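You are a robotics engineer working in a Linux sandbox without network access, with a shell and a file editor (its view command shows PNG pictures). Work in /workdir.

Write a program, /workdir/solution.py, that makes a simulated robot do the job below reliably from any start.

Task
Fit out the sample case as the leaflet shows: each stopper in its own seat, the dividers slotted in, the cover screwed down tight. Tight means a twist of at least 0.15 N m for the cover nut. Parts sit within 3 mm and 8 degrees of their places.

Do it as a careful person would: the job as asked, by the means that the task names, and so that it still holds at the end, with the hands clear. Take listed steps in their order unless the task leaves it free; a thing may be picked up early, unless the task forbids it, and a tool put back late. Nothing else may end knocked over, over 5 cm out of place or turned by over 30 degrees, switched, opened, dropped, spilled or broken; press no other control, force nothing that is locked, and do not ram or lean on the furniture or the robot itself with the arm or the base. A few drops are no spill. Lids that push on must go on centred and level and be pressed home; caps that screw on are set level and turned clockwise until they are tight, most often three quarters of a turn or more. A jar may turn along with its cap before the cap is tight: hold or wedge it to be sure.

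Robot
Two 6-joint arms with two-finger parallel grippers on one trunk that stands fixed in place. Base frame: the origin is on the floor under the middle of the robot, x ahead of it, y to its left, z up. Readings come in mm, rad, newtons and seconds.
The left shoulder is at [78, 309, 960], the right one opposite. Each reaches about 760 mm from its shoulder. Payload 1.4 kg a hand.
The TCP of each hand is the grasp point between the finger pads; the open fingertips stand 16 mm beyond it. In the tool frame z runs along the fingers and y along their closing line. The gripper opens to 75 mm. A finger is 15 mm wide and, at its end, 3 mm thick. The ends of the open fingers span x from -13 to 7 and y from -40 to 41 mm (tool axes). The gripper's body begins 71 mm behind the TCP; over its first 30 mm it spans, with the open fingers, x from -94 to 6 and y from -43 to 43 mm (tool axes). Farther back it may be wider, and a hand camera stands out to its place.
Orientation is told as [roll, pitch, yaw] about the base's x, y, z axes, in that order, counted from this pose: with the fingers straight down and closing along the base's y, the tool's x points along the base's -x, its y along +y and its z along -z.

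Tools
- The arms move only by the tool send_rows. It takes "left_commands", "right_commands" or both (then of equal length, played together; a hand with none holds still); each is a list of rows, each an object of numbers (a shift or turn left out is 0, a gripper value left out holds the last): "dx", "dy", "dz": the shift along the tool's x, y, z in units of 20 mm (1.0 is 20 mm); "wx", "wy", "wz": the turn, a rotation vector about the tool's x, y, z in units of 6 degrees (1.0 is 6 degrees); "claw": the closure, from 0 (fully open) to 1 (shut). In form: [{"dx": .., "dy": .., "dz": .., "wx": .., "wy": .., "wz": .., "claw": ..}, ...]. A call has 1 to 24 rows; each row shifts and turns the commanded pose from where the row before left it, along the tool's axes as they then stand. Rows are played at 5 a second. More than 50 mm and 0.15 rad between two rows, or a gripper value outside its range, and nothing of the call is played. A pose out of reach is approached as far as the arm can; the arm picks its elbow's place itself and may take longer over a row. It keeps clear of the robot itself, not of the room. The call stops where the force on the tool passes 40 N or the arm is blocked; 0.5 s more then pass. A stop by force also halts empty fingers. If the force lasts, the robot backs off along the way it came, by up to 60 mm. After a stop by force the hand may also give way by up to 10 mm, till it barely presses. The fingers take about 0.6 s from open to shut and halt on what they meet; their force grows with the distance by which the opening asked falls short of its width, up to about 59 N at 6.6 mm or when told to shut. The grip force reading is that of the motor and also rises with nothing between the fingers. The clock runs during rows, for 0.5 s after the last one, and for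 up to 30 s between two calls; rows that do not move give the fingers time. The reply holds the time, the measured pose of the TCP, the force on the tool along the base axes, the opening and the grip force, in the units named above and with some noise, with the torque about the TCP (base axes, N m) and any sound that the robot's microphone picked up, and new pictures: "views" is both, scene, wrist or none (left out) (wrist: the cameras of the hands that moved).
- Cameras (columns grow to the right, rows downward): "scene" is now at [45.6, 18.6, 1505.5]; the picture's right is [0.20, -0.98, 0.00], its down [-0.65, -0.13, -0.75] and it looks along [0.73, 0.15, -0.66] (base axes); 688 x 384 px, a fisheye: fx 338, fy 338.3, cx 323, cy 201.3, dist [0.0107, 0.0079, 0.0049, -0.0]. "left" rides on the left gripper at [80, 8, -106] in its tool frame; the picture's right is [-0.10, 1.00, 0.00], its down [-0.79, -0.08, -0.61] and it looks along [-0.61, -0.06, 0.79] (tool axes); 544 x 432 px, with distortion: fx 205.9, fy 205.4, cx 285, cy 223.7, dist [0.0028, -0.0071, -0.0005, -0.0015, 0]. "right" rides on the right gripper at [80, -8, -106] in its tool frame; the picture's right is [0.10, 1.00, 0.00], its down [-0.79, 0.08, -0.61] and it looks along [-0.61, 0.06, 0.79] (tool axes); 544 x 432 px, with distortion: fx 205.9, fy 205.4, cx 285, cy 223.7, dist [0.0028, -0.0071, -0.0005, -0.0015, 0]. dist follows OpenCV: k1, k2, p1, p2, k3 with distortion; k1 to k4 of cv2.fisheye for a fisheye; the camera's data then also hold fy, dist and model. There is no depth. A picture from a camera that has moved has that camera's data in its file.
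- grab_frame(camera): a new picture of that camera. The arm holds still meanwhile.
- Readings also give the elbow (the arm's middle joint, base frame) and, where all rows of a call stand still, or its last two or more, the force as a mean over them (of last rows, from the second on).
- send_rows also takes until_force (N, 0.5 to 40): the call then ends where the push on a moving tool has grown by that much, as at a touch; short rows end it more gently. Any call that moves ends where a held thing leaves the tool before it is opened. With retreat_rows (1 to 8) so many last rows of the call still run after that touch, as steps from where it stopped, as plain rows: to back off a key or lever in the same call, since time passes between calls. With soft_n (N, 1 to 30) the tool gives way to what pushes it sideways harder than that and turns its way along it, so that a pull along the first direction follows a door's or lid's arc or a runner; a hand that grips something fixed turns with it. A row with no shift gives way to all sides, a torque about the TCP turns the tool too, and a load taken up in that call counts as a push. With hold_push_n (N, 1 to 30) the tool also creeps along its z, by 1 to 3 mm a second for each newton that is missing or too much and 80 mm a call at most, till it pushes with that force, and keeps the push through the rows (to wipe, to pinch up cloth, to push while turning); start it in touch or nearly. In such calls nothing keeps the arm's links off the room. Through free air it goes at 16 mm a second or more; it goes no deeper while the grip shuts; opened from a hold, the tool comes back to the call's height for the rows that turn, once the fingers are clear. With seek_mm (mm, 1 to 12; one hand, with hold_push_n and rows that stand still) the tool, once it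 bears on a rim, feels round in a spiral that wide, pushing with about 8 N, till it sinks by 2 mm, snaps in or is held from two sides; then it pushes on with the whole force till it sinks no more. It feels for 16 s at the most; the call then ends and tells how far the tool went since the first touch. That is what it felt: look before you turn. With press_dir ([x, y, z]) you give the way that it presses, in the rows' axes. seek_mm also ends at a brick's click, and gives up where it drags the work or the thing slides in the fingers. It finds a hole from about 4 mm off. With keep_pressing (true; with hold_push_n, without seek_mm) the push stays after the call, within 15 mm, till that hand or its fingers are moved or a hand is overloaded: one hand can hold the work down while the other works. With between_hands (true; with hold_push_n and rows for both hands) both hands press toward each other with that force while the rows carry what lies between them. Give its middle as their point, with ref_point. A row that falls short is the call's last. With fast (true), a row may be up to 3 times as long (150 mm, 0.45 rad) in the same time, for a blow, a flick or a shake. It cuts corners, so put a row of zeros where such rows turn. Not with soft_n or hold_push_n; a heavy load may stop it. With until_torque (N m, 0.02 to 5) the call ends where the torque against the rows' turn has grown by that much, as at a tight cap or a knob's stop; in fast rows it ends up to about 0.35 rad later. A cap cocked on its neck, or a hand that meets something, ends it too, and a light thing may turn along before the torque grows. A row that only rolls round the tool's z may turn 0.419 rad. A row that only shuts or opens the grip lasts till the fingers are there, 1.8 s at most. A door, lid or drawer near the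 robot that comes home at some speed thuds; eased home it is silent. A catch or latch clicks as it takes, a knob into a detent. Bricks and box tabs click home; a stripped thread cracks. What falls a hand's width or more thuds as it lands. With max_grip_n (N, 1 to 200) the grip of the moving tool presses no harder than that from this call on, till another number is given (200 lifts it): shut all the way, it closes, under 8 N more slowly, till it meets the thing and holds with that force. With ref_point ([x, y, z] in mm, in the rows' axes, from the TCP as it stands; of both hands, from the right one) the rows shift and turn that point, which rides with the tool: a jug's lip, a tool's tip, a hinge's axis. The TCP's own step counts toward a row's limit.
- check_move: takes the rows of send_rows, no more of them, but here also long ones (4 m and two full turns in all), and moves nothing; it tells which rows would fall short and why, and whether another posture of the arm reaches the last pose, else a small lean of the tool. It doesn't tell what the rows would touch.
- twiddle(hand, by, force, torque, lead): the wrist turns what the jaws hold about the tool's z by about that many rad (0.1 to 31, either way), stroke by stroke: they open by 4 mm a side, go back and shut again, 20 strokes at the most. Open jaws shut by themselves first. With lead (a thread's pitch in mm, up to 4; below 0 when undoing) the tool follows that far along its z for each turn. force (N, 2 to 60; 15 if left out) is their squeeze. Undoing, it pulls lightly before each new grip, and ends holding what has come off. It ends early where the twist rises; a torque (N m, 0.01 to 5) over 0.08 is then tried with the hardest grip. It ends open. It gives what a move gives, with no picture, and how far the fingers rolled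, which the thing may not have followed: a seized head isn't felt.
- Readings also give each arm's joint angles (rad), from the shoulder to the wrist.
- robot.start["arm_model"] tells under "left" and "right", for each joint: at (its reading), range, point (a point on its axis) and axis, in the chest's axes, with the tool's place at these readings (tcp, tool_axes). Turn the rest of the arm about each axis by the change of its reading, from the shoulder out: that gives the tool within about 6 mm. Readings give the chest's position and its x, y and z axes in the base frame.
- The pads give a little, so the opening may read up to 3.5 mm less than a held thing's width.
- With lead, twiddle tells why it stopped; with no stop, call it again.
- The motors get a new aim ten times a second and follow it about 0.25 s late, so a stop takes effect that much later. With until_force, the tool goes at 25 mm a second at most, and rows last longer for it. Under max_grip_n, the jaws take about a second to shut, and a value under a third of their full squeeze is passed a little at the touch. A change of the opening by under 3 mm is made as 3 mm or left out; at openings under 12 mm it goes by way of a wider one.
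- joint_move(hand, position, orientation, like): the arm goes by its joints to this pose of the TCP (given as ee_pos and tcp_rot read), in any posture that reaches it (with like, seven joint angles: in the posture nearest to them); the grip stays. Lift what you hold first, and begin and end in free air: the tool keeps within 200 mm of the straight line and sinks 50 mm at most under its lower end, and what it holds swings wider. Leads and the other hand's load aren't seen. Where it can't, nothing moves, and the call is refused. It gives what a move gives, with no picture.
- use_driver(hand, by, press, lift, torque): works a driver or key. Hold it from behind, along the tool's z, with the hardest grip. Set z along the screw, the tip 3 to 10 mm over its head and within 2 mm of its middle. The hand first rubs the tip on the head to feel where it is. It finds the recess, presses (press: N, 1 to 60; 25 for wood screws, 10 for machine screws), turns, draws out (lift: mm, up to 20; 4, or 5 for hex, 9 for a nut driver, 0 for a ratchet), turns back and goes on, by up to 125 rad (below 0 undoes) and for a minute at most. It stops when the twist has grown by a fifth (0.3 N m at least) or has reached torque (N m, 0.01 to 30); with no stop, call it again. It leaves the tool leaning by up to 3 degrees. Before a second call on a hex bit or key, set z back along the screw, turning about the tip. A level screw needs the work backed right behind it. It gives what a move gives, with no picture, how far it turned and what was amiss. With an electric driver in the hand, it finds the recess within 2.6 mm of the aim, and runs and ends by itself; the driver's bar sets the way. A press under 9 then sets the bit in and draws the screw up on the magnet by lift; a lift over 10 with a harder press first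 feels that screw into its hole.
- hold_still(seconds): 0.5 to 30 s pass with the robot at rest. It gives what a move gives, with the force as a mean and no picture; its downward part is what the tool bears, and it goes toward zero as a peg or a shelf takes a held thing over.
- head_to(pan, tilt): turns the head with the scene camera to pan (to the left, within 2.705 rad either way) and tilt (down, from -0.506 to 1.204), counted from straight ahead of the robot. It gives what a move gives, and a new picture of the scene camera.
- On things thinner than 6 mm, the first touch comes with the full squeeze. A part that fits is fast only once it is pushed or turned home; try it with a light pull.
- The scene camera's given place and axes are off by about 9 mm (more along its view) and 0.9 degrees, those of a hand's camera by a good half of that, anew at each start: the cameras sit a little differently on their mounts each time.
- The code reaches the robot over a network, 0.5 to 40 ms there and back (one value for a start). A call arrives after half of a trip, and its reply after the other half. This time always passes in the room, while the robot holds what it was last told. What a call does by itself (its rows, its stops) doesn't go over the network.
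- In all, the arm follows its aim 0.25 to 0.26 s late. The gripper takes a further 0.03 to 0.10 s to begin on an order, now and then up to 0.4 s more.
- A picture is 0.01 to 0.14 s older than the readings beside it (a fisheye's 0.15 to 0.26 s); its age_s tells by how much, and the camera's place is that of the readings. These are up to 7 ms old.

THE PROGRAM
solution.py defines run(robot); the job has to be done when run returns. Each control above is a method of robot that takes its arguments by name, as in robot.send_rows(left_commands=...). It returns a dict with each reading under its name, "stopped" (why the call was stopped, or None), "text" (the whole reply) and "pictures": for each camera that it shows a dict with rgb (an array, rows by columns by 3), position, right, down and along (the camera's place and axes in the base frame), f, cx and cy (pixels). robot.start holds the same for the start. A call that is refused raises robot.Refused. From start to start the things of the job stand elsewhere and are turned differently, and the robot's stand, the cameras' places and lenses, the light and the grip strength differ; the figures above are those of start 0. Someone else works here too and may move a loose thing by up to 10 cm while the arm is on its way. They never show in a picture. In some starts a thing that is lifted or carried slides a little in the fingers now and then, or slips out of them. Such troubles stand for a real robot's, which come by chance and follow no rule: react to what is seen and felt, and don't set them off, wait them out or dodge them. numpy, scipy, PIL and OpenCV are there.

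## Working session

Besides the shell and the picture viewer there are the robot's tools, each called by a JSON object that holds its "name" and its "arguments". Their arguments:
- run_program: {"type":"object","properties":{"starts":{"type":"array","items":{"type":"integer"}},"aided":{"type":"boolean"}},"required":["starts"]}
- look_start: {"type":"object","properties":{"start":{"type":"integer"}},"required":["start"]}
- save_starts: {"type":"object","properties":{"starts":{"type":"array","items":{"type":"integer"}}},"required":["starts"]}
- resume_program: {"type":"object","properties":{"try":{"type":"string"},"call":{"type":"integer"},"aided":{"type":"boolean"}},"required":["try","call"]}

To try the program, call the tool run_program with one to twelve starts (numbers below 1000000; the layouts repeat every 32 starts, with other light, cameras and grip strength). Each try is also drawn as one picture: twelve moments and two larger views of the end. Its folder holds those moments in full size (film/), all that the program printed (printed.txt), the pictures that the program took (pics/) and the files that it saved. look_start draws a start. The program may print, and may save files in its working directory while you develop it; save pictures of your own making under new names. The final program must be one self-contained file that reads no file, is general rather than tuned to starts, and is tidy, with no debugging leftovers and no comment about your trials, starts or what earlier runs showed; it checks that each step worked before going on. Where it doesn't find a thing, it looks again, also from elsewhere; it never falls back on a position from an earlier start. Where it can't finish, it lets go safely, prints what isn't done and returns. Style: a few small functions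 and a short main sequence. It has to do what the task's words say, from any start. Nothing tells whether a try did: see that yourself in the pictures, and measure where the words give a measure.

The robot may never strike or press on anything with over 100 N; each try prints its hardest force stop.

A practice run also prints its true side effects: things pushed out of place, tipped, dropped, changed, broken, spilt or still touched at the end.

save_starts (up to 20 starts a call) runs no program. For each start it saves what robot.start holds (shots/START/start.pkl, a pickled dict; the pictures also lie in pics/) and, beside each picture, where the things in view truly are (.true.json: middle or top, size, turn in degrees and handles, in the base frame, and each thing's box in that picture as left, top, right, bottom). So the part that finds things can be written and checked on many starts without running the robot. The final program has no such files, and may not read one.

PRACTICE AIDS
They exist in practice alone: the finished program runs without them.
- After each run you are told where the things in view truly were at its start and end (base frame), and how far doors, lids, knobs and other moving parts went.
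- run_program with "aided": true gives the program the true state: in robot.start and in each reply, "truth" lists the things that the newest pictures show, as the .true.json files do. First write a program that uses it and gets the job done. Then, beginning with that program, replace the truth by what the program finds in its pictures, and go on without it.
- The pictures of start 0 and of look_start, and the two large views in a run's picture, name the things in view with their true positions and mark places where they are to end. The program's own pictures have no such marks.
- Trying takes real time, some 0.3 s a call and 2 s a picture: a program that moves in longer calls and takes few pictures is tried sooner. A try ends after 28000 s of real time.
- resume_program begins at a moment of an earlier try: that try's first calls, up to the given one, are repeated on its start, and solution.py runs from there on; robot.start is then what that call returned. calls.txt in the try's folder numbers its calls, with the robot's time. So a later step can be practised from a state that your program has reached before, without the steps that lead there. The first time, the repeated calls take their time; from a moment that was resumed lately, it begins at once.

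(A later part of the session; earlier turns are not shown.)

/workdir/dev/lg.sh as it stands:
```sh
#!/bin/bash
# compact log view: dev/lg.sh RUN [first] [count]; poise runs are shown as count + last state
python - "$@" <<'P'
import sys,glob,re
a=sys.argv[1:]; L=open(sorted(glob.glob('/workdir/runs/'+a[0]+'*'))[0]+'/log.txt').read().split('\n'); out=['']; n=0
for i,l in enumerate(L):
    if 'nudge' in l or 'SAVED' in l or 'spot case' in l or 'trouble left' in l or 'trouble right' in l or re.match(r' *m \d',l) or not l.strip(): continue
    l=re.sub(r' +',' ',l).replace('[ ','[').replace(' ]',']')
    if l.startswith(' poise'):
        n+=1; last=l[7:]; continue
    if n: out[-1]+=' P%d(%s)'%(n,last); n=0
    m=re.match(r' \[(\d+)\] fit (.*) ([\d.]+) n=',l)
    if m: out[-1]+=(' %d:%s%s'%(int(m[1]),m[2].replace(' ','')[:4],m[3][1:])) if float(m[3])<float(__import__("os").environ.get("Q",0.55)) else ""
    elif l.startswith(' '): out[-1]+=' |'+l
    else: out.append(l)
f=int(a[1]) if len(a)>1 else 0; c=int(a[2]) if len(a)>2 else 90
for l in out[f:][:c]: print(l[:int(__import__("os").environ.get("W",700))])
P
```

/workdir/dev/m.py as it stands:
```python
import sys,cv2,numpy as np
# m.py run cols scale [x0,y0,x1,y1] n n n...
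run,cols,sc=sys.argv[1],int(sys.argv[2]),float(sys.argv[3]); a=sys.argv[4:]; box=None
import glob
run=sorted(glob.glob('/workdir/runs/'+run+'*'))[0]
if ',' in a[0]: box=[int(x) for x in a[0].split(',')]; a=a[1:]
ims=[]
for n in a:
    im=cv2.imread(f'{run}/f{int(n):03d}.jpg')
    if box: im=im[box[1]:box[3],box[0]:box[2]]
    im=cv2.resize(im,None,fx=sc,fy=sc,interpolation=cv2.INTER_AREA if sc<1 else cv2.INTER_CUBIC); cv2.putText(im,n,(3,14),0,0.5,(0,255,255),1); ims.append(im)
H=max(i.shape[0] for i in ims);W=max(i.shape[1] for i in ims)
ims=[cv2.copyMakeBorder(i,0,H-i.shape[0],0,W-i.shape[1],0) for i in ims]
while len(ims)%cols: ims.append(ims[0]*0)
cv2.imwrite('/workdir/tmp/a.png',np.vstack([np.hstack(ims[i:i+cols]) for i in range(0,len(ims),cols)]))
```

```bash
cd /workdir && sed -n 471,900p src/60_steps.py
```

```text
        log("hook", arm.side, cost, grip[:3, 2], opening, shift)  # DEV
        astride(bench, arm, plate, grip, opening)
        arm.glide(moved(arm.pose, shift), step=3, push=0.5)
        rack.at(swing(plate, -away * np.degrees((norm(shift) - 5) / 170)) @ rack.pose)
        arm.glide(arm.lifted(arm.pose, 35), step=6)
    raise Trouble("the long divider stays out of reach")


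def turn_back(bench, rack):
    """Pushes on a clip of an empty rack until the rack is turned about as it was."""
    arm = min(bench.arms, key=lambda arm: norm(put(rack.pose, rack.clips) - arm.base, axis=1).min())
    bench.other(arm).rest()
    tips = lambda clip, way, mm: arm.over(put(rack.pose, clip + mm * way + 11 * UP), 30, 70, ahead=16)
    for _ in range(5):
        off = heading((inv(rack.pose) @ rack.home)[:3, 0])
        log(" off home", off, rack.place - rack.home[:3, 3])  # DEV
        lever = lambda clip, way: np.sign(off) * np.cross(clip, way)[2]
        if abs(off) < 20:
            return
        pushes = [push for push in product(rack.clips, np.vstack([np.eye(3)[:2], -np.eye(3)[:2]])) if lever(*push) > 40]
        clip, way = min(pushes, key=lambda push: norm(put(rack.pose, push[0]) - arm.base) + push[0] @ push[1])
        behind = (rack.corners[:, :2] ** 2).sum(1).max() / lever(clip, way)
        goal = lambda yaw: tips(clip, way, np.radians(yaw) * (behind + lever(clip, way)) - 13)
        yaw = next((yaw for yaw in np.arange(min(abs(off) - 11, 15), 3, -1) if arm.room(goal(yaw)) > 0.03), 0)
        if not yaw:
            break
        arm.jaws(10)
        arm.travel(arm.lifted(tips(clip, way, -28), 25))
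        bench.observe(arm, rack, 3)
        arm.poise(tips(clip, way, -28), TIPS, 3, 15, tilt=4)
        arm.lower(tips(clip, way, -28), TIPS)
        back, pivot = arm.lifted(tips(clip, way, -24), 45), frame(np.sign(off) * behind * np.cross(UP, way))
        arm.glide(goal(yaw), step=4)
        rack.at(rack.pose @ pivot @ flat(0, 0, 0, np.sign(off) * yaw) @ inv(pivot))
        arm.glide(back)
        bench.observe(arm, rack, 6)
    if abs(off) > 28:
        raise Trouble(f"the {rack.name} stays turned")


def slide_rack(arm, rack, goal):
    """Slides the short rack toward a pose, as far as the arm reaches, by the divider in the fingers."""
    hold = inv(rack.pose) @ arm.pose
    way = [rack.pose] + list(takewhile(lambda T: arm.room(T @ hold) > 0.05, (between(rack.pose, goal, k / 20) for k in range(1, 21))))
    arm.glide(*(T @ hold for T in way[::-4][::-1]), step=5)
    arm.relax()
    rack.at(way[-1])
    log(" slid", len(way), goal[:3, 3], heading(goal[:3, 0]))  # DEV


def turn_rack(bench, arm, plate, goal):
    """Brings the short rack toward a pose, by one of its dividers. The jaws first turn it square to them."""
    rack, away = plate.base, face(arm, plate)
    forks = ((heel_grip(plate, 46, -away * slant), slant) for slant in range(0, 60, 2))
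    grip, slant = next((G, slant) for G, slant in forks if arm.room(upright(plate) @ G) > 0.12 or slant == 58)
    log("fork", slant, rack.place, rack.yaw)  # DEV
    astride(bench, arm, plate, moved(grip, (6 * away * np.sin(np.radians(slant)), 0, 2)),
            20 * np.tan(np.radians(slant)) + 18 / np.cos(np.radians(slant)))
    pivot = frame(put(plate.pose, (0, -plate.hold, 0)))
    arm.jaws(0, 30)
    rack.at(pivot @ flat(0, 0, 0, -away * slant) @ inv(pivot) @ rack.pose)
    with suppress(Trouble):
        bench.observe(arm, plate, 5)
    log(" turned", rack.place, rack.yaw, arm.opening, plate.local[:3, 3])  # DEV
    slide_rack(arm, rack, goal)
    arm.jaws(20)
    arm.glide(arm.lifted(arm.pose, 45))
    view = arm.view()
    bench.observe(arm, plate, 4, view)
    bench.align(view, arm, {plate: 4 * plate.play}, sway=STEADY, widths=[1], good=plate.match)
    log(" dragged", rack.place, rack.yaw, plate.local[:3, 3])  # DEV


def handy_place(bench, arm, rack, plates):
    """The pose nearest to the rack's home, clear of the other things, in which its dividers are within reach."""
    away, others = face(arm, plates[0]), [t for t in bench.things[1:] if not t.rides(rack)]
    outline = grid((0, 0), (72, 72), 8, 4).reshape(-1, 3)
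    moves = [m for m in product(range(0, 84, 3), range(-30, 1, 10), range(-30, 31, 10)) if np.hypot(*m[1:]) < 33]
    for yaw, x, y in sorted(moves, key=lambda m: max(m[0], 12) + 0.12 * len(plates) * np.hypot(*m[1:])):
        pose = moved(rack.home @ flat(0, 0, 0, -away * yaw), (x, y, 0))
        if all(square_grip(bench, arm, p, moved(pose, (3 * len(plates) - 3, 0, 0))) is not None for p in plates[::-1]) \
                and min(t.gap(put(pose, outline)) for t in others) > 2:
            return pose
    raise Trouble("there is no room to turn the short rack")


def unrack(bench, plate):
    """Takes a divider out of its rack. Of the short ones the farthest comes first, and the last one slides the rack back."""
    rack, arm, plates = plate.base, bench.right, bench.group(plate.base)[1:]
    if rack is bench.long_rack:
        arm = min(bench.arms, key=lambda arm: plan_hook(bench, arm, plate)[0])
        draw_long_rack(bench, arm)
    rack.home = rack.pose if rack.home is None else rack.home
    for each in plates:
        face(arm, each)
    for _ in range(3):
        if rack is bench.short_rack and square_grip(bench, arm, plate) is None:
            turn_rack(bench, arm, plates[0], handy_place(bench, arm, rack, plates))
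    grip, homeward = square_grip(bench, arm, plate), rack is bench.short_rack and len(plates) == 1
    if grip is None:
        raise Trouble(f"the {plate.name} is out of reach")
    log(plate.name, arm.side, grip[:3, 2], arm.room(upright(plate) @ grip), arm.reply["t"])  # DEV
    goal = handy_place(bench, arm, rack, plates) if homeward else None
    take(bench, arm, plate, upright(plate) @ grip, 200)
    if homeward:
        slide_rack(arm, rack, goal)
    lifted, way = arm.lifted(arm.pose, 22), -plate.pose[:3, 1] if plates[1:] else -np.eye(3)[0]
    free = takewhile(lambda T: bench.gap(T, 4, rack) > 8 and arm.room(T) > 0.05, (moved(lifted, mm * (way + UP / 9)) for mm in range(10, 141, 10)))
    arm.glide(lifted, step=4)
    arm.glide([lifted, *free][-1])


def loose_grips(plate):
    """Hand poses from above, across a divider however it lies, each with the width that it meets and its merit."""
    best, depths = (plate.hold, (5, 13)) if abs(plate.pose[2, 2]) > 0.84 else (46, (5, 13, 37))
    for end, back in product((1, -1), (16, 46, plate.hold)):
        section, along = put(plate.pose, [(0, -end * back, z) for z in np.linspace(0, 37, 38)]), heading(end * plate.pose[:3, 1])
        low, high = section[:, 2].min(), section[:, 2].max()
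        for z, slant, lean in product({max(high - depth, low - 0.5) for depth in depths}, range(-36, 37, 12), range(16, 53, 4)):
            part, skew = section[section[:, 2] > z], np.radians(abs(slant))
            width = (norm((part[0] - part[-1])[:2]) + 4) / np.cos(skew) + 15 * np.tan(skew)
            merit = (low - z) / 4 - abs(back - best) / 6 - abs(slant) / 4 - abs(lean - 34) / 8
            yield tips_at(np.r_[part.mean(0)[:2], z], along + slant, lean), width, merit


def hand_over(bench, giver, plate):
    """Holds a divider, gripped by its edges, upright for the other hand to take by its faces, if there is room for both."""
    taker, grip = bench.other(giver), heel_grip(plate, 40)
    plate.local = plate.local @ flat(0, 0, 0, 180 * (inv(plate.local)[1, 3] < 0))
    places = [bench.case.pose @ flat(x, 0, 160, 90 - 90 * taker.sign + yaw) for x in (100, 120, 140) for yaw in (0, 10, -10, 20, -20)]
    room = lambda place, flip: min(giver.room(place @ flip @ inv(plate.local)), taker.room(place @ grip) - 0.2)
    place, flip = max(product(places, (np.eye(4), frame(2 * plate.middle, DOWN))), key=lambda way: room(*way))
    apart = giver.hand.gap(put(plate.pose @ flip @ grip, hand_points(26)))
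    log(" meeting", room(place, flip), apart, flip[2, 2], inv(plate.local)[:3, 3])  # DEV
    if room(place, flip) > 0.05 and apart > 15:
        giver.travel(place @ flip @ inv(plate.local), CLEAR + 50, step=25)
        bench.observe_held(giver, plate)
        take(bench, taker, plate, plate.pose @ flip @ grip, 200, 22)
        giver.jaws(62)
        giver.glide(giver.pose @ frame((0, 0, -60)), step=8)
        giver.rest()


def recover(bench, plate):
    """Gets a fallen divider back into a proper grip: it is laid flat, taken by its edges and handed over."""
    for _ in range(8):
        ways = [(bench.ease(arm, hand, width + 11, plate) + merit, arm, hand, width) for hand, width, merit in loose_grips(plate)
                for arm in bench.arms if arm.room(hand) > 0.1 and bench.gap(hand, width + 11, plate) > 0]
        if ways:
            _, arm, hand, width = max(ways, key=lambda way: way[0])
            log("loose", arm.side, (inv(plate.pose) @ hand)[:3, 2:].T.ravel(), width)  # DEV
            take(bench, arm, plate, hand, 40, 11, width)
            plate.astray = True
            arm.glide(arm.above(arm.pose, 45), step=5)
            if bench.observe_held(arm, plate) and 33 < arm.opening < 39:
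                hand_over(bench, arm, plate)
            arm, plate.local = bench.holder(plate), plate.local @ flat(0, 0, 0, 180 * (inv(plate.local)[1, 3] > 0))
            _, along, up = put(inv(plate.local), (0, 0, 16))
            plate.astray = not (arm.opening < 6 and plate.pose[2, 2] > 0.95 and abs(along + plate.hold) < 12 and 18 < up < 33)
            if not plate.astray:
                return arm.jaws(0)
            set_down(bench, arm, plate, spare_place(bench, arm, plate))
        else:
            rake_free(bench, plate)
        bench.look_again(plate)
    raise Trouble(f"the {plate.name} can't be picked up")


def slot_in(bench, arm, plate, seat, helper):
    """Sets the divider's toe into its slot, pushes it to the slot's back and sweeps the heel into the other slot.
    Tells how far it stays above the floor."""
    toe, heel = ends = np.array([[0, plate.half, 0], [0, -plate.half, 0]])
    depth = WALL - FLOOR
    sunk = lambda: depth - heights(plate, ends)
    ahead = lambda: put(inv(bench.case.pose @ seat), plate.place)[1]
    state = lambda tag: log(" " + tag, *(put(inv(bench.case.pose @ seat) @ plate.pose, ends) - ends - depth * UP).round(1))  # DEV

    def sweep(goal, pivot, done, push=0.0):
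        log(" B" if push else " A")  # DEV
        for aside in (0, 4, -4, 7, -7, 0):
            if done():
                return True
            carry(bench, arm, plate, goal @ tipped(pivot, 0, 0, 0, aside), step=2.5, push=push)
            state("s")  # DEV
        return done()

    def seen_sunk():
        bench.observe(arm, bench.case)
        bench.observe_across(helper, plate)
        state("SEEN"); log(" ", bench.case.place[:2].round(1))  # DEV
        return sunk().min()

    for short, aside in [(2, 0), (2, 0), (4, 2), (4, -2), (6, 0), (3, 3.5), (3, -3.5), (1, 0)]:
        log("try", arm.reply["t"])  # DEV
        pose = lambda sunk, ahead, tip: seat @ tipped(toe, depth - sunk, ahead, tip) @ tipped(heel, 0, 0, 0, aside * (tip > 0))
        carry(bench, arm, plate, pose(-9, -short, 10))
        arm.lower(*aim(bench, arm, plate, pose(0.5, -short, 10), ends, 1.0, helper=helper), 4.5)
        state("low")  # DEV
        if sweep(pose(6, -2.5 - short, 10), heel, lambda: sunk()[0] > 3) and sweep(pose(5, 3, 10), heel, lambda: ahead() > -0.7) \
                and sweep(pose(8, 3, 6), toe, lambda: sunk()[1] > 3.5, 1.2) and seen_sunk() > 2.5:
            carry(bench, arm, plate, pose(14, 0, 0), pose(depth + 3, 0, 0), step=4)
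            if (reached := seen_sunk()) > depth - 14:
                return depth - reached
    raise Trouble(f"the {plate.name} doesn't go into its slots")


def press_home(bench, arm, plate):
    hand = lambda: plate.pose @ tips_at((0, -12, 37), 90, 25)
    arm.travel(arm.above(hand(), 15), TABLE + 80)
    arm.jaws(0, 5)
    bench.observe(arm, bench.case)
    if plate.match < 0.25:
        plate.on(None)
        raise Trouble(f"the {plate.name} isn't in its slots")
    arm.poise(hand(), TIPS, 1.2, 8, tilt=3)
    arm.lower(hand(), TIPS, 2)
    arm.press(3, hand()[:3, 3])
    height = arm.height(hand(), TIPS)
    log(" pressed", height, plate.match)  # DEV
    arm.glide(arm.above(hand(), 25), step=5)
    if abs(height + 1) > 3.5:
        raise Trouble(f"the {plate.name} isn't level with the case's rim")


def put_divider(bench, plate):
    if plate.base is bench.case:
        return press_home(bench, bench.right if plate.local[1, 1] > -0.5 else bench.left, plate)
    if plate.base in bench.racks:
        unrack(bench, plate)
    elif not bench.holder(plate):
        recover(bench, plate)
    arm = bench.holder(plate)
    helper = bench.other(arm)
    seat = flat(0, 0, FLOOR, 90 - 90 * arm.sign) if plate is bench.long_divider \
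        else flat(0, SLOTS[::-1][bench.short_dividers.index(plate)], FLOOR, -90)
    away = -np.sign(put(inv(bench.case.pose @ seat), helper.base)[0])
    helper.rest()
    bring(bench, arm, plate, moved(seat, 60 * UP))
    helper.jaws(75)
    helper.travel(bench.case.pose @ seat @ tool(((0.85 * plate.half - 240) * away, plate.half / 2 - 40, 92), 90 - 78 * away, 28))
    proud = slot_in(bench, arm, plate, seat, helper)
    let_go(arm, plate, bench.case, 8)
    plate.local = seat
    arm.glide(arm.above(arm.pose, 25), step=5)
    if proud > 2.5:
        press_home(bench, arm, plate)


# ---------------------------------------------------------------- the cover and its nuts

def put_cover(bench, cover):
    """The cover hides the case from the hand that holds it, so the other hand watches both."""
    arm, helper, case = bench.left, bench.right, bench.case
    face(arm, cover)
    grips = [tips_at((0, 0, 7), 90, lean) for lean in range(10, 44, 3)]
    grip = max(grips, key=lambda G: min(0.4, *(arm.room(moved(T @ G, 40 * UP)) for T in (cover.pose, case.pose @ cover.seat))))
    log("cover", grip[:3, 2], arm.reply["t"])  # DEV
    take(bench, arm, cover, cover.pose @ grip, 45, 24)
    arm.travel(moved(case.pose @ cover.seat @ inv(cover.local), 36 * UP))
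    bench.observe_held(arm, cover)
    helper.jaws(75)
    helper.travel(case.pose @ tool((0, -170, 135), 20, 12))
    enter(bench, arm, cover, cover.seat, [(x, y, 0) for x, y in STUDS], STUD_TOP - WALL, 1.3, helper=helper)
    helper.rest()
    arm.glide(bench.working_place @ inv(case.pose) @ arm.pose, step=4, push=2)
    case.at(upright(cover) @ inv(cover.seat) @ frame((TABLE + WALL - cover.place[2]) * UP))
    let_go(arm, cover, case)
    cover.bodies, cover.local = make_cover("haze").bodies, cover.seat
    arm.travel(arm.over(case.place + [-60, 60, 110], 15))
    view = arm.view()
    bench.align(view, arm, {case: case.doubt(3)}, [case, *bench.studs], good=FAIR)
    bench.align(view, arm, {cover: spread((1, 1, 3), 0.5)}, sway=STEADY, good=FAIR)
    log(" cover on", cover.match, cover.local[:3, 3], case.place, case.yaw)  # DEV
    if norm((cover.local - cover.seat)[:3, 3]) > 6:
        raise Trouble("the cover doesn't lie on the case")
    cover.local = cover.seat


def azimuth(arm, nut):
    """How far the upright hand is turned, counted from the line between the shoulder and the nut."""
    return (heading(-arm.pose[:3, 0]) - heading(nut.place - arm.base) + 180) % 360 - 180


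def set_nut_on(bench, arm, nut, stud):
    take_small(bench, nut, partial(nut_grip, most=8), 15, 17)
    yaw = heading(stud.place - arm.base) - heading(-arm.pose[:3, 0]) + nut.yaw - bench.case.yaw
    seat = flat(*stud.local[:2, 3], STUD_TOP - 4, yaw)
    inland = arm.over(put(bench.case.pose, (105, -225 * arm.sign, 50)))     # from here a nut that falls stays on the table
    arm.travel(inland, lowest_way(bench, arm, nut, inland), step=20)
    bring(bench, arm, nut, moved(seat, 18 * UP), TABLE + 95)
    enter(bench, arm, nut, seat, [(0, 0, 0)], 4, 0.7)
    nut.on(stud, flat(0, 0, STUD_TOP - WALL - 4.5))


def twist_nut(arm, nut, degrees, step, torque):
    """Turns the gripped nut clockwise. Tells whether it went all the way without that much torque."""
    grip, turns = inv(nut.pose) @ arm.pose, np.linspace(0, -degrees, int(degrees / step) + 2)[1:]
    start, free = azimuth(arm, nut), False
    with suppress(Trouble):
        arm.follow(np.array([arm.solve(nut.pose @ flat(0, 0, 0, yaw) @ grip) for yaw in turns]), push=2, until_torque=torque)
        free = True
    nut.local[2, 3] = max(nut.local[2, 3] - PITCH * (start - azimuth(arm, nut)) / 360, SHEET)
    log(" t%.0f:%.2f" % (start - azimuth(arm, nut), arm.reply[arm.side + "_moment"][2]), "" if free else "stop")  # DEV
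    return free


def grip_nut(bench, arm, nut, side, force):
    """Opens, swings back over the nut, and grips it anew."""
    hand = lambda side, height: tips_at(nut.place + height * UP, heading(nut.place - arm.base) + side, 0)
    arm.relax()
    arm.jaws(48)
    if norm(arm.pose[:3, 3] - nut.place) > 50:
        arm.travel(hand(0, 25))
    sides = np.linspace(azimuth(arm, nut), side, int(abs(side - azimuth(arm, nut)) / 7.9) + 2)
    arm.follow(np.array([arm.solve(hand(s, 12)) for s in sides] + [arm.solve(hand(side, height)) for height in (8, 4)]))
    if not bench.align(arm.view(), arm, {bench.case: on_table(2, 0)}, [nut], STEADY):
        raise Trouble("the nut isn't on its stud")
    arm.poise(hand(side, 3.5), TIPS, 2.2, tilt=2)
    arm.jaws(0, force)
    arm.relax()
    if abs(arm.opening - nut.width + 1) > 3:
        raise Trouble("the fingers didn't get the nut")


def tighten(bench, arm, nut, friction):
    """Turns a snug nut on by small steps. Tells whether the twist has risen well above what is asked for."""
    grip_nut(bench, arm, nut, 50, 200)
    for degrees in (13, 3, 3, 3, 3, 3, 4, 4, 4, 4):
        if not twist_nut(arm, nut, degrees, 2, 0.3) or arm.reply[arm.side + "_moment"][2] - friction > TIGHT + 0.09:
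            return True
    return arm.reply[arm.side + "_moment"][2] - friction > TIGHT + 0.03


def screw_nut(bench, nut):
    """Runs a nut down its stud with a light grip, stroke by stroke, and tightens it with a hard one."""
    arm, stud = bench.arms[bench.nuts.index(nut) // 2], bench.studs[bench.nuts.index(nut)]
    bench.other(arm).rest()
    log("nut", arm.side, arm.reply["t"])  # DEV
    if nut.base is stud:
        grip_nut(bench, arm, nut, 102, 15)
    else:
        set_nut_on(bench, arm, nut, stud)
    frictions = [0.06]
    for _ in range(20):
        if twist_nut(arm, nut, azimuth(arm, nut) + 102, 7.9, 0.06):
            frictions.append(arm.reply[arm.side + "_moment"][2])
        elif tighten(bench, arm, nut, np.median(frictions)):
            let_go(arm, nut, stud, 22)
            nut.local[2, 3] = SHEET
            return arm.glide(arm.above(arm.pose, 30))
        grip_nut(bench, arm, nut, 102, 15)
    raise Trouble("the nut doesn't get tight")


# ---------------------------------------------------------------- the job

def free_hands(bench, for_good=False):
    """Notes what has fallen out of the fingers, and sets down what they hold. A well held divider is kept."""
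    for arm in sorted(bench.arms, key=lambda arm: bool(bench.held(arm))):
        arm.read(bench.robot.hold_still(seconds=0.5))
        thing = bench.held(arm)
        if thing and arm.opening < thing.width / 2:
            print(f"The {thing.name} has fallen out of the fingers.")
            thing.on(None).at(flat(*thing.place[:2], TABLE, thing.yaw))
        if not bench.held(arm):
            arm.jaws(arm.opening + 12)
        elif thing not in bench.dividers or thing.astray or for_good:
            place = spare_place(bench, arm, thing)
            bench.other(arm).rest()
            arm.rest(laden=True)
            bench.observe_held(arm, thing)
            set_down(bench, arm, thing, place)


def insist(bench, step, *things):
    """Does a step; after trouble it finds the things anew and starts the step again. Tells whether it got done."""
    for attempt in range(8):
        try:
            if attempt:
                free_hands(bench)
                if attempt == 4 and step is put_divider and not bench.holder(*things):
                    things[0].on(None)
                if step is not Bench.survey:
                    bench.look_again(bench.case, *{t.base for t in things} & {bench.tray, *bench.racks}, *things)
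            step(bench, *things)
            return True
        except (Trouble, bench.robot.Refused, ValueError, cv2.error) as why:
            print(f"Trouble: {why}.")
            log("TROUBLE", why, max(arm.reply["t"] for arm in bench.arms)); trouble(bench)  # DEV
    return False


def leave_safely(bench):
    with suppress(Trouble, bench.robot.Refused):
        free_hands(bench, for_good=True)
        for arm in bench.arms:
            arm.rest()


def plan(bench):
    """The steps, each with its name and what it handles."""
    return [("the things found", Bench.survey),
            *(("a nut set aside", park_nut, nut) for nut in bench.nuts),
            ("the case drawn near", draw_case),
            *((f"the {stopper.name} seated", put_stopper, stopper) for stopper in bench.stoppers),
            *((f"the {stopper.name} checked", put_stopper, stopper) for stopper in bench.stoppers),
            ("the long divider slotted in", put_divider, bench.long_divider),
            ("the long rack turned back", turn_back, bench.long_rack),
            *(("a short divider slotted in", put_divider, plate) for plate in bench.short_dividers[::-1]),
            ("the short rack turned back", turn_back, bench.short_rack),
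            *((f"the {stopper.name} checked again", put_stopper, stopper) for stopper in bench.stoppers),
            ("the cover laid on", put_cover, bench.cover),
            *(("a nut screwed tight", screw_nut, nut) for nut in bench.nuts),
            ("the case pushed back", return_case)]


def run(robot):
    bench = Bench(robot)
    undone = plan(bench)
    for name, step, *things in plan(bench):
        if insist(bench, step, *things):
            undone.remove((name, step, *things))
        elif step not in (turn_back, screw_nut):
            break
    leave_safely(bench)
    print("Not done: " + "; ".join(name for name, *_ in undone) if undone else "The case is fitted out and its cover is screwed down.")
```

```bash
cd /workdir && cat dev/x_cover.py; for s in 23 24 25 26; do echo "== $s"; Q=0 W=420 dev/lg.sh 048_start$s 0 300 | grep -v '^STEP \(survey\|park\|draw\)' | sed 's/ | \(hints\|again\|bare\|spot\|adjust\)[^|]*//g' | tail -22 | cut -c1-300; done
```

```text
def start_nut(bench, nut):
    arm, stud = nut_arm(bench, nut), bench.studs[bench.nuts.index(nut)]
    bench.other(arm).rest()
    set_nut_on(bench, arm, nut, stud)
    log("lean", arm.pose[:3, 2])
    twist_nut(arm, nut, azimuth(arm, nut) + 102, 7.9, 0.06)
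    let_go(arm, nut, stud, 22)
    arm.glide(arm.above(arm.pose, 30))
def cover_off(b, cover):
    take(b, b.left, cover, cover.pose @ tips_at((0, 0, 7), 90, 30), 45, 24)
    cover.bodies = make_cover().bodies
    set_down(b, b.left, cover, cover.home)
def main(robot):
    robot = Counted(robot); b = Bench(robot); CAP[0] = 1100
    for name, step, *things in plan(b)[:6]: insist(b, step, *things)
    while insist(b, put_cover, b.cover) and time.time() - _T0 < 700:
        insist(b, cover_off, b.cover)
    for nut in b.nuts: insist(b, start_nut, nut)
    log("END", robot.t, "real", int(time.time() - _T0))
== 23
cover [0. 0.28 -0.96] 253.10 P2(0.54 0.38 h -0.4) | gripped 15.60 [0.6 -0.31 0.6] P9(0.38 0.52 h 5.6) P8(0.44 0.68 h 5.2) | entered -9.63 | seated [0.58 -1.72 0.6] | cover on 0.77 [-1.33 0.61 47.1] [433.1 -4.09 740.] 1.21
STEP cover_off cover 304.70 call 214 real 369 P4(0.58 0.88 h 0.7) | gripped 15.60 [-0.97 0.07 -0.27] | down [0.49 -0.01 -0.87] 0.00 102.00
STEP put_cover cover 330.30 call 234 real 401
cover [0. 0.28 -0.96] 330.30 P2(0.79 0.53 h 0.7) | gripped 15.90 [-0.96 0.44 -0.03] P4(0.82 0.61 h 5.9) P3(0.56 0.87 h 4.6) | entered -11.85 | seated [-0.31 -2.21 -1.04] | cover on 0.80 [-0.4 0.8 47.35] [430.94 0.92 740.] 1.55
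STEP cover_off cover 368.90 call 270 real 465 P2(2.12 0.68 h -0.9) | gripped 15.90 [0.04 0.69 0.88] | down [0.49 -0.02 -0.87] 0.00 102.00
STEP put_cover cover 392.80 call 288 real 493
cover [0. 0.28 -0.96] 392.80 P3(0.61 0.64 h 1.1) | gripped 15.90 [-1.52 0.06 -0.54] P4(0.54 0.81 h 6.3) P2(0.79 0.51 h 6.6) | entered -10.06 | seated [0.95 -0.81 -0.18] | cover on 0.80 [-0.1 -0.9 46.65] [429.69 5.55 740.] 1.81
STEP cover_off cover 431.50 call 324 real 560 P2(0.88 0.61 h -0.8) | gripped 15.90 [-0.21 0.29 0.68] | down [0.49 -0.02 -0.87] 0.00 102.00
STEP put_cover cover 455.00 call 342 real 591
cover [0. 0.28 -0.96] 455.00 P4(0.43 0.60 h 1.1) | gripped 15.90 [-1.32 0.68 -0.66] P3(0.33 0.76 h 4.8) P3(0.45 0.23 h 4.7) | entered -10.50 | seated [1.34 -1.38 -0.17] | cover on 0.87 [0.94 -0.6 46.47] [427.66 8.48 740.] 1.86
STEP cover_off cover 495.40 call 379 real 655 P8(1.39 0.97 h 0.0) | gripped 15.90 [-0.23 -0.54 -0.3] | down [0.49 -0.02 -0.87] 0.00 102.00
STEP put_cover cover 526.00 call 403 real 696
cover [0. 0.28 -0.96] 526.00 P2(1.25 1.03 h -0.7) | gripped 15.90 [-0.34 -0.32 1.18] P6(0.75 0.40 h 4.4) | entered -10.40 | seated [0.78 -1.42 -0.01] | cover on 0.86 [0.39 -0.9 47.12] [426.61 11.26 740.] 1.82
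STEP start_nut cover nut 565.10 call 438 real 761 P3(0.27 0.52 h 0.9) | gripped 24.40 [-0.24 -0.28 -0.33] P4(0.37 0.64 h 4.6) | entered -5.38 | seated [-0.85 0.5 -1.18]
lean [-0.01 -0.01 -1.] | t101:0.03 
STEP start_nut cover nut 601.60 call 467 real 813 P7(0.21 0.63 h 0.0) | gripped 24.70 [-0.08 -0.13 0.31] P6(0.48 0.51 h 4.4) | entered -5.88 | seated [-0.2 -0.93 -1.98]
lean [0.01 -0. -1.] | t101:0.03 
STEP start_nut cover nut 652.20 call 504 real 886 P2(0.70 0.46 h -0.8) | gripped 24.70 [0.01 0.2 1.37] P3(0.14 0.50 h 8.4) P2(0.17 0.59 h 8.6) | entered -4.06 | seated [-1.29 -0.28 0.16]
lean [-0.02 -0. -1.] | t102:0.01 
STEP start_nut cover nut 693.00 call 536 real 944 P3(0.15 0.60 h 1.0) | gripped 24.20 [-0.2 -1.48 0.4] P6(0.48 0.76 h 5.6) P3(0.08 0.07 h 5.6) | entered -2.51 | seated [-0.87 0.27 1.78]
lean [-0.03 -0.02 -1.] | t101:0.04 
END 735.40 real 1009
== 24
STEP cover_off cover 351.70 call 252 real 449 P2(0.55 0.68 h -0.3) | gripped 15.80 [0.17 -0.03 0.96] | down [0.49 0.03 -0.87] 0.00 102.00
STEP put_cover cover 375.30 call 270 real 482
cover [0. 0.22 -0.97] 375.30 P2(0.53 1.12 h 1.3) | gripped 15.80 [-1.03 -0.17 0.13] P6(0.45 0.62 h 4.0) P12(0.70 1.22 h 4.0) P5(0.40 1.22 h 5.3) | entered -3.01 | seated [0. -0.97 4.] P9(0.73 0.55 h 3.7) P16(3.21 0.35 h 3.3) P11(0.51 1.40 h 5.0) P5(0.67 0.24 h 4.0) | entered -1.39 | seated [0.91 -3.
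STEP cover_off cover 486.70 call 373 real 663 P2(0.71 1.30 h 1.0) | gripped 15.80 [-1.8 0.81 0.42] | down [0.49 0.03 -0.87] 0.00 102.00
STEP put_cover cover 510.50 call 391 real 693
cover [0. 0.22 -0.97] 510.50 P2(1.94 1.18 h -0.1) | gripped 15.80 [1.57 0.13 0.54] P4(0.83 0.51 h 5.6) P9(0.56 0.92 h 4.1) P3(0.91 0.97 h 6.4) | entered -10.17 | seated [1.58 0.95 0.41]
TROUBLE the right arm is held up 549.90 | [184] trouble scene
TROUBLE the right arm is held up 554.20 | [187] trouble scene
TROUBLE the right arm is held up 558.60 | [190] trouble scene
TROUBLE the right arm is held up 563.00 | [193] trouble scene
TROUBLE the right arm is held up 567.30 | [196] trouble scene
TROUBLE the right arm is held up 571.60 | [199] trouble scene
TROUBLE the right arm is held up 575.90 | [202] trouble scene | down [0.22 0.02 -0.97] 0.00 38.00| hints [0.42 550. 310.] [0.38 575. 310.] [0.05 600. 310.] [-0. 525. 305.] | gain 0.12 0.52 [574.49 307.74 742.02] [-0. -0. 1.] | gain -0.00 0.52 [574.45 307.67 742.03] [-0. -0. 1.] | gain 0.16 0.56 [574
cover [0. 0.22 -0.97] 721.10 P2(1.40 1.49 h -2.0) | gripped 15.80 [1.84 -0.54 1.77] P3(0.65 1.05 h 4.9) | entered -11.51 | seated [-0.51 -1.14 1.43]
TROUBLE the right arm is held up 756.20 | [310] trouble scene
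STEP start_nut cover nut 756.20 call 581 real 1057
TROUBLE the right arm is held up 757.90 | [313] trouble scene
TROUBLE the right arm is held up 762.20 | [316] trouble scene
TROUBLE the right arm is held up 766.50 | [319] trouble scene
TROUBLE the right arm is held up 770.80 | [322] trouble scene
CRASH ^^^^^^ | File "solution.py", line 766, in travel | self.glide(*across, goal, step=step) | ~~~~~~~~~~^^^^^^^^^^^^^^^^^^^^^^^^^^ | File "solution.py", line 747, in glide | self.follow(path, **options) | ~~~~~~~~~~~^^^^^^^^^^^^^^^^^ | File "solution.py", line 732, in follow | self.play(commands +
RuntimeError: time cap
== 25
case [435.28 3.53 740.] -0.94 right [0.5 0. -0.87]
STEP put_cover cover 317.80 call 214 real 355
cover [0. 0.33 -0.95] 231.00 P2(0.59 0.76 h -1.6) | gripped 15.70 [1.38 0.05 1.73] P7(0.44 0.50 h 4.6) P7(0.41 0.63 h 5.4) | entered -8.50 | seated [1.85 0.15 0.67] | cover on 0.80 [-0.47 -0.6 46.92] [435.37 -1.17 740.] -1.70
STEP cover_off cover 370.60 call 259 real 428 P2(1.84 0.67 h -1.1) | gripped 15.70 [-0.19 0.15 1.65] | down [0.49 -0.01 -0.87] 0.00 102.00
STEP put_cover cover 393.80 call 277 real 458
cover [0. 0.33 -0.95] 393.80 P2(0.61 0.61 h -1.0) | gripped 15.70 [0.74 0.44 0.95] P5(0.78 0.37 h 3.4) P4(0.71 0.38 h 5.3) P2(0.82 1.29 h 4.3) | entered -9.47 | seated [2.58 0.39 -1.63] | cover on 0.80 [-0.57 -0.67 46.86] [433.25 3.75 740.] -1.33
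STEP cover_off cover 436.50 call 317 real 523 P5(0.56 0.91 h 0.8) | gripped 15.70 [-0.89 0.27 -0.31] | down [0.49 -0.01 -0.87] 0.00 102.00
STEP put_cover cover 462.60 call 338 real 554
cover [0. 0.33 -0.95] 462.60 P2(1.86 1.04 h -1.8) | gripped 15.70 [0.2 0.11 2.23] P3(0.55 1.00 h 3.9) P2(0.16 0.95 h 7.1) | entered -8.03 | seated [0.89 0.11 -1.89] | cover on 0.86 [-0.53 -0.55 47.6] [430.59 7.11 740.] -1.18
STEP cover_off cover 499.20 call 372 real 618 P2(1.01 1.00 h 0.6) | gripped 15.70 [-1.03 0.37 0.22] | down [0.48 -0.01 -0.87] 0.00 102.00
STEP put_cover cover 522.70 call 390 real 651
cover [0. 0.33 -0.95] 522.70 P3(1.01 0.76 h 0.2) | gripped 15.70 [-0.12 0.67 0.1] P4(0.91 1.05 h 5.3) P8(0.47 0.96 h 8.2) P5(0.77 0.66 h 4.8) P4(0.43 1.11 h 4.9) | entered -9.99 | seated [1.54 -0.72 -1.21] | cover on 0.88 [-0.1 -0.42 47.2] [427.17 9.44 740.] -1.23
STEP start_nut cover nut 577.20 call 440 real 737 P4(0.46 0.83 h 0.8) | gripped 24.60 [-0.95 -0.16 -0.67] P7(0.36 0.56 h 8.4) | entered -3.98 | seated [0.33 -0.48 0.32]
lean [0. -0.02 -1.] | t101:0.00 
STEP start_nut cover nut 617.20 call 473 real 793 P9(0.53 0.50 h 0.8) | gripped 24.60 [-1.65 -0.57 -1.72] P8(0.34 0.77 h 5.2) P2(0.15 0.82 h 5.4) | entered -4.40 | seated [0.29 -0.17 -0.18]
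lean [-0.01 -0.01 -1.] | t101:0.08 
STEP start_nut cover nut 668.80 call 515 real 861 P12(0.26 0.75 h -0.6) | gripped 24.40 [0.23 0.13 1.13] P2(0.26 0.90 h 3.7) | entered -4.02 | seated [0.73 0.38 -0.5]
lean [0. 0.01 -1.] | t101:0.05 
STEP start_nut cover nut 720.10 call 554 real 928 P6(0.41 0.73 h -0.8) | gripped 24.40 [0.96 -0.38 0.52] | HEARD 738.60 stopped in row 5 (right hand): the held thing left the tool; the commanded pose is now the measured one
TROUBLE the right arm was stopped: stopped in row 5 (right hand): the held thing left the tool; the commanded pose is now the measured one 739.30 | [217] trouble scene| hints [0.47 438.43 -250.51] [-0.08 535.27 -317.88] [-0.16 350.01 58.94] [-0.27 800.51 -71.57] | gain 0.15 0.84 [441.95 -248.96 756.
lean [-0.01 -0.06 -1.] | t102:0.06 
END 834.20 real 1093
== 26
cover [0. 0.33 -0.95] 255.00 P2(0.17 1.09 h -1.1) | gripped 15.70 [0.81 2.36 1.52] P4(0.83 0.36 h 6.1) P3(0.60 0.54 h 4.5) | entered -9.79 | seated [0.18 -0.57 -0.38] | cover on 0.69 [-0.16 -0.44 46.38] [433.65 -7.62 740.] 1.28
STEP cover_off cover 295.60 call 207 real 347 P2(0.42 1.31 h -1.5) | gripped 15.70 [1.01 -0.38 1.17] | down [0.48 0.05 -0.88] 0.00 102.00
STEP put_cover cover 319.30 call 225 real 380
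cover [0. 0.28 -0.96] 319.30 P3(0.53 0.72 h 2.1) | gripped 15.70 [-1.63 -0.51 -1.08] P9(0.53 0.56 h 3.4) P10(0.65 0.88 h 3.4) | entered -7.95 | seated [0.67 -1.2 -0.42] | cover on 0.72 [-0.79 -0.89 46.52] [431.23 -2.87 740.] 1.80
STEP cover_off cover 373.20 call 274 real 460 P2(0.58 0.85 h -1.8) | gripped 15.70 [0.37 -0.04 1.92] | down [0.48 0.04 -0.87] 0.00 102.00
STEP put_cover cover 397.10 call 292 real 488
cover [0. 0.28 -0.96] 397.10 P2(1.01 0.85 h 1.4) | gripped 15.70 [-1.61 0.15 -0.19] P5(0.71 0.79 h 3.4) P2(0.59 0.78 h 5.0) | entered -8.83 | seated [0.13 -2.2 -0.69] | cover on 0.80 [-0.69 -0.9 47.44] [427.85 1.37 740.] 1.86
STEP cover_off cover 436.50 call 328 real 547 P2(1.40 0.95 h -1.4) | gripped 15.70 [0.15 0.13 1.89] | down [0.48 0.05 -0.87] 0.00 102.00
STEP put_cover cover 460.80 call 346 real 585
cover [0. 0.28 -0.96] 460.80 P2(0.90 1.15 h -1.0) | gripped 15.70 [1.48 -0.67 1.14] P5(0.69 0.75 h 5.2) P4(0.64 0.37 h 5.8) P5(0.76 0.31 h 4.1) | entered -7.70 | seated [1.5 -0.19 -1.12] | cover on 0.80 [-0.62 -0.75 46.82] [426.01 3.06 740.] 1.68
STEP cover_off cover 507.50 call 389 real 662 P2(1.01 0.43 h -1.3) | gripped 15.70 [0.45 0.33 1.9] | down [0.49 0.04 -0.87] 0.00 102.00
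STEP put_cover cover 531.60 call 407 real 696
cover [0. 0.28 -0.96] 531.60 P2(0.31 1.01 h 1.5) | gripped 15.70 [-0.98 -0.34 -1.07] P3(0.57 1.08 h 5.1) P3(0.41 0.45 h 5.4) P2(0.66 0.17 h 5.2) | entered -10.56 | seated [1.18 -0.36 -0.38] | cover on 0.77 [0.38 -0.76 47.55] [424.25 5.57 740.] 1.67
STEP start_nut cover nut 571.50 call 444 real 760 P3(0.35 0.75 h -0.1) | gripped 24.00 [0.23 0.64 0.39] P4(0.35 0.65 h 6.7) P7(0.31 0.26 h 7.1) | entered -3.67 | seated [0.85 -0.08 -1.45]
lean [0. -0.01 -1.] | t101:0.07 
STEP start_nut cover nut 614.80 call 480 real 827 P2(0.89 0.48 h -0.4) | gripped 24.00 [1.16 0.42 0.5] P3(0.11 0.57 h 4.6) P3(0.33 0.69 h 3.4) | entered -3.40 | seated [-0.76 0.57 1.05]
lean [-0.01 0. -1.] | t102:0.05 
STEP start_nut cover nut 651.70 call 511 real 885 P2(0.52 0.53 h -1.1) P2(0.33 0.58 h -0.6) | gripped 24.60 [0.08 -0.19 0.73] P8(0.41 0.86 h 4.6) P3(0.20 1.03 h 6.2) | entered -3.87 | seated [-0.8 0.14 1.11]
lean [-0. -0. -1.] | t102:0.03 
STEP start_nut cover nut 702.20 call 551 real 953 P4(0.21 0.62 h -0.3) | gripped 24.00 [0.39 0.02 0.32] P8(0.05 0.98 h 4.4) P2(0.41 1.01 h 4.8) | entered -5.09 | seated [-0.23 0.74 -0.9]
lean [0.01 -0.01 -1.] | t101:0.07 
END 745.10 real 1026
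```

```bash
cd /workdir && grep -n "TROUBLE" runs/048_start24/log.txt | head -3; sed -n 415,432p runs/048_start24/calls.txt | cut -c1-420; python dev/m.py 048_start24 3 0.9 182 183 184; cat dev/hooks.py
```

```text
683:TROUBLE the right arm is held up 549.90
688:TROUBLE the right arm is held up 554.20
693:TROUBLE the right arm is held up 558.60
415 535.2 s send_rows
416 536.3 s send_rows
417 537.4 s send_rows
418 538.5 s send_rows
419 539.6 s send_rows
420 540.8 s send_rows
421 541.9 s send_rows
422 543.1 s send_rows
423 543.1 s grab_frame
424 544.4 s send_rows
425 545.5 s send_rows
426 545.6 s grab_frame
427 547.3 s send_rows
428 548.4 s send_rows
429 549.1 s joint_move
430 549.9 s send_rows
431 549.9 s grab_frame
432 549.9 s grab_frame


# ---- dev only
import pickle, time, os, re
_T0 = time.time()
np.set_printoptions(suppress=True, precision=2, linewidth=200)
_LOG = open("log.txt", "w"); _N = [0]; SAVE = [True]
def log(*a):
    print(*[("%.2f" % x if isinstance(x, (float, np.floating)) else x) for x in a], file=_LOG, flush=True)
def show(view, things, wanted, match):
    _N[0] += 1
    log("  [%03d] fit" % _N[0], ",".join(t.name[:10] for t in wanted[:1]), "%.2f" % match, "n=%d" % sum(t.seen for t in wanted))
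    if SAVE[0]:
        k = 2
        im = cv2.resize((255 * (view.rgb[:, :, ::-1] / 255) ** 0.8).astype(np.uint8), None, fx=k, fy=k, interpolation=cv2.INTER_CUBIC)
        try:
            for u in view.pixels(view.outlines(things, wanted, 4.0)[0]):
                cv2.circle(im, tuple(np.int32((u + .5) * k * 16 - 8)), 14, (255, 255, 0), -1, cv2.LINE_AA, 4)
        except Exception as e: pass
        cv2.imwrite("f%03d.jpg" % _N[0], im if view.parts[0].data["model"] == "fisheye" else im[::-1, ::-1], [1, 88])
def snap(b, arm, wanted): show(arm.view(), b.things + [arm.hand], wanted, 0)
def truth(robot, name, camera="scene"):
    t = robot.grab_frame(camera=camera).get("truth") or []
    return [(np.round(x["centre"], 1), x["yaw"]) for x in t if name in x["name"]]
def extra(r): return [l for l in r['text'].split('\n') if not l.startswith(('left_', 'right_', 'chest', 'head', 't:'))]
TRUTH = {}; CAP = [7200]
class Counted:
    def __init__(self, robot, n=0): self.r, self.n, self.start, self.Refused, self.t = robot, n, robot.start, robot.Refused, 0
    def __getattr__(self, k):
        def f(**a):
            self.n += 1
            if time.time() - _T0 > CAP[0]: raise RuntimeError('time cap')
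            r = getattr(self.r, k)(**a)
            self.t = r.get("t", self.t)
            if r.get("truth"): TRUTH["last"] = r["truth"]
            for l in r["text"].split("\n"):
                if re.search("sound|thud|click|crack|left the|leaves", l, re.I): log("  HEARD", self.t, l[:150])
            return r
        return f
def trouble(b):
    r = b.robot.grab_frame(camera="scene")
    _N[0] += 1; cv2.imwrite("f%03d.jpg" % _N[0], r["pictures"]["scene"]["rgb"][:, :, ::-1]); log("  [%03d] trouble scene" % _N[0])
    for a in b.arms:
        r = b.robot.grab_frame(camera=a.side)
        _N[0] += 1; cv2.imwrite("f%03d.jpg" % _N[0], r["pictures"][a.side]["rgb"][::-1, ::-1, ::-1]); log("  [%03d] trouble" % _N[0], a.side, a.opening)
    try: save(b, "tr%03d" % _N[0])
    except Exception as e: log("no save", e)
_run, _insist = run, insist
def insist(b, step, *things):
    log("STEP", step.__name__, *[t.name for t in things], b.robot.t, "call", b.robot.n, "real", int(time.time() - _T0))
    ok = _insist(b, step, *things)
    T = TRUTH.get("last", []); c = [x for x in T if x["name"] == "sample case"]
    for t in things:
        if c and t.rides(b.case) and t in b.stoppers + b.short_dividers + [b.long_divider]:
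            C = flat(*c[0]["centre"][:2], TABLE, c[0]["yaw"] + 90)
            for x in T:
                p = put(inv(C), x["centre"])
                if x["name"] == t.name and norm(p[:2] - t.local[:2, 3]) < 20: log(" TRUE", p.round(1), "tilt", x["tilt"])
    return ok
def save(b, name):
    for a in b.arms: a.reply = {k: v for k, v in a.reply.items() if k != 'pictures'}
    class P(pickle.Pickler):
        def persistent_id(s, o):
            if o is b.robot: return 'robot'
            if isinstance(o, type) and globals().get(o.__name__) is o and o.__name__ in ('Body', 'Thing', 'Arm', 'Bench', 'View'): return o.__name__
    b.calls = b.robot.n
    with open(name + '.ck', 'wb') as f: P(f).dump(b)
    log('SAVED', name, 'call', b.calls, 't', max(a.reply['t'] for a in b.arms))
def load(robot, path):
    robot = Counted(robot)
    class U(pickle.Unpickler):
        def persistent_load(s, k): return robot if k == 'robot' else globals()[k]
    b = U(open('/workdir/runs/' + path + '.ck', 'rb')).load(); robot.n = b.calls
    return b
def run(robot):
    import traceback
    try: main(robot)
    except Exception: log('CRASH', traceback.format_exc()[-900:]); print('CRASH')
def renew(b):
    """new models into an old checkpoint"""
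    b.case.bodies = make_case(make_stoppers()).bodies
    if not hasattr(b, 'studs'):
        b.studs = [make_stud().on(b.case, flat(x, y, WALL)) for x, y in STUDS]; b.things += b.studs
    for t, n in zip([b.table, b.tray] + b.stoppers + b.nuts + b.short_dividers + [b.long_divider], [make_table(), make_tray()] + make_stoppers() + [make_nut()] * 4 + [make_short_divider()] * 4 + [make_long_divider()]):
        t.bodies = n.bodies
        t.__dict__.update({k: v for k, v in n.__dict__.items() if k not in ("base", "local")})
    for t in b.things + [a.hand for a in b.arms]: t.play = IN_CLIPS if t.base in (b.long_rack, b.short_rack) else None
    b.long_rack.clips = make_rack("", (18, 70), 60, (0,)).clips; b.short_rack.clips = make_rack("", (72, 55), 45, RACK_PLACES).clips
    b.cover.bodies = make_cover('haze' if b.cover.base is b.case else 'glass').bodies
    return b
DUMP = [40]
def dump(b, view, arm, loose, wanted, sway):
    if not SAVE[0] or DUMP[0] <= 0: return
    DUMP[0] -= 1
    T = b.in_view(arm); ix = lambda t: -1 if t is None else T.index(t) if t in T else -2
    pickle.dump(dict(pic=[v.data for v in view.parts], cam=[v.pose for v in view.parts], things=[(t.name, ix(t.base), t.local, t.pose) for t in T], w=arm and arm.opening,
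                     loose={ix(t): s for t, s in loose.items()}, wanted=[ix(t) for t in wanted], sway=sway), open('d%03d.pkl' % _N[0], 'wb'))
def spy(b, thing):
    t = b.robot.grab_frame(camera="scene").get("truth") or []
    t = [x for x in t if x["name"] == thing.name]
    if t:
        x = min(t, key=lambda x: norm(np.array(x["centre"]) - thing.place)); log(" true", np.array(x["centre"]), x["yaw"])
```

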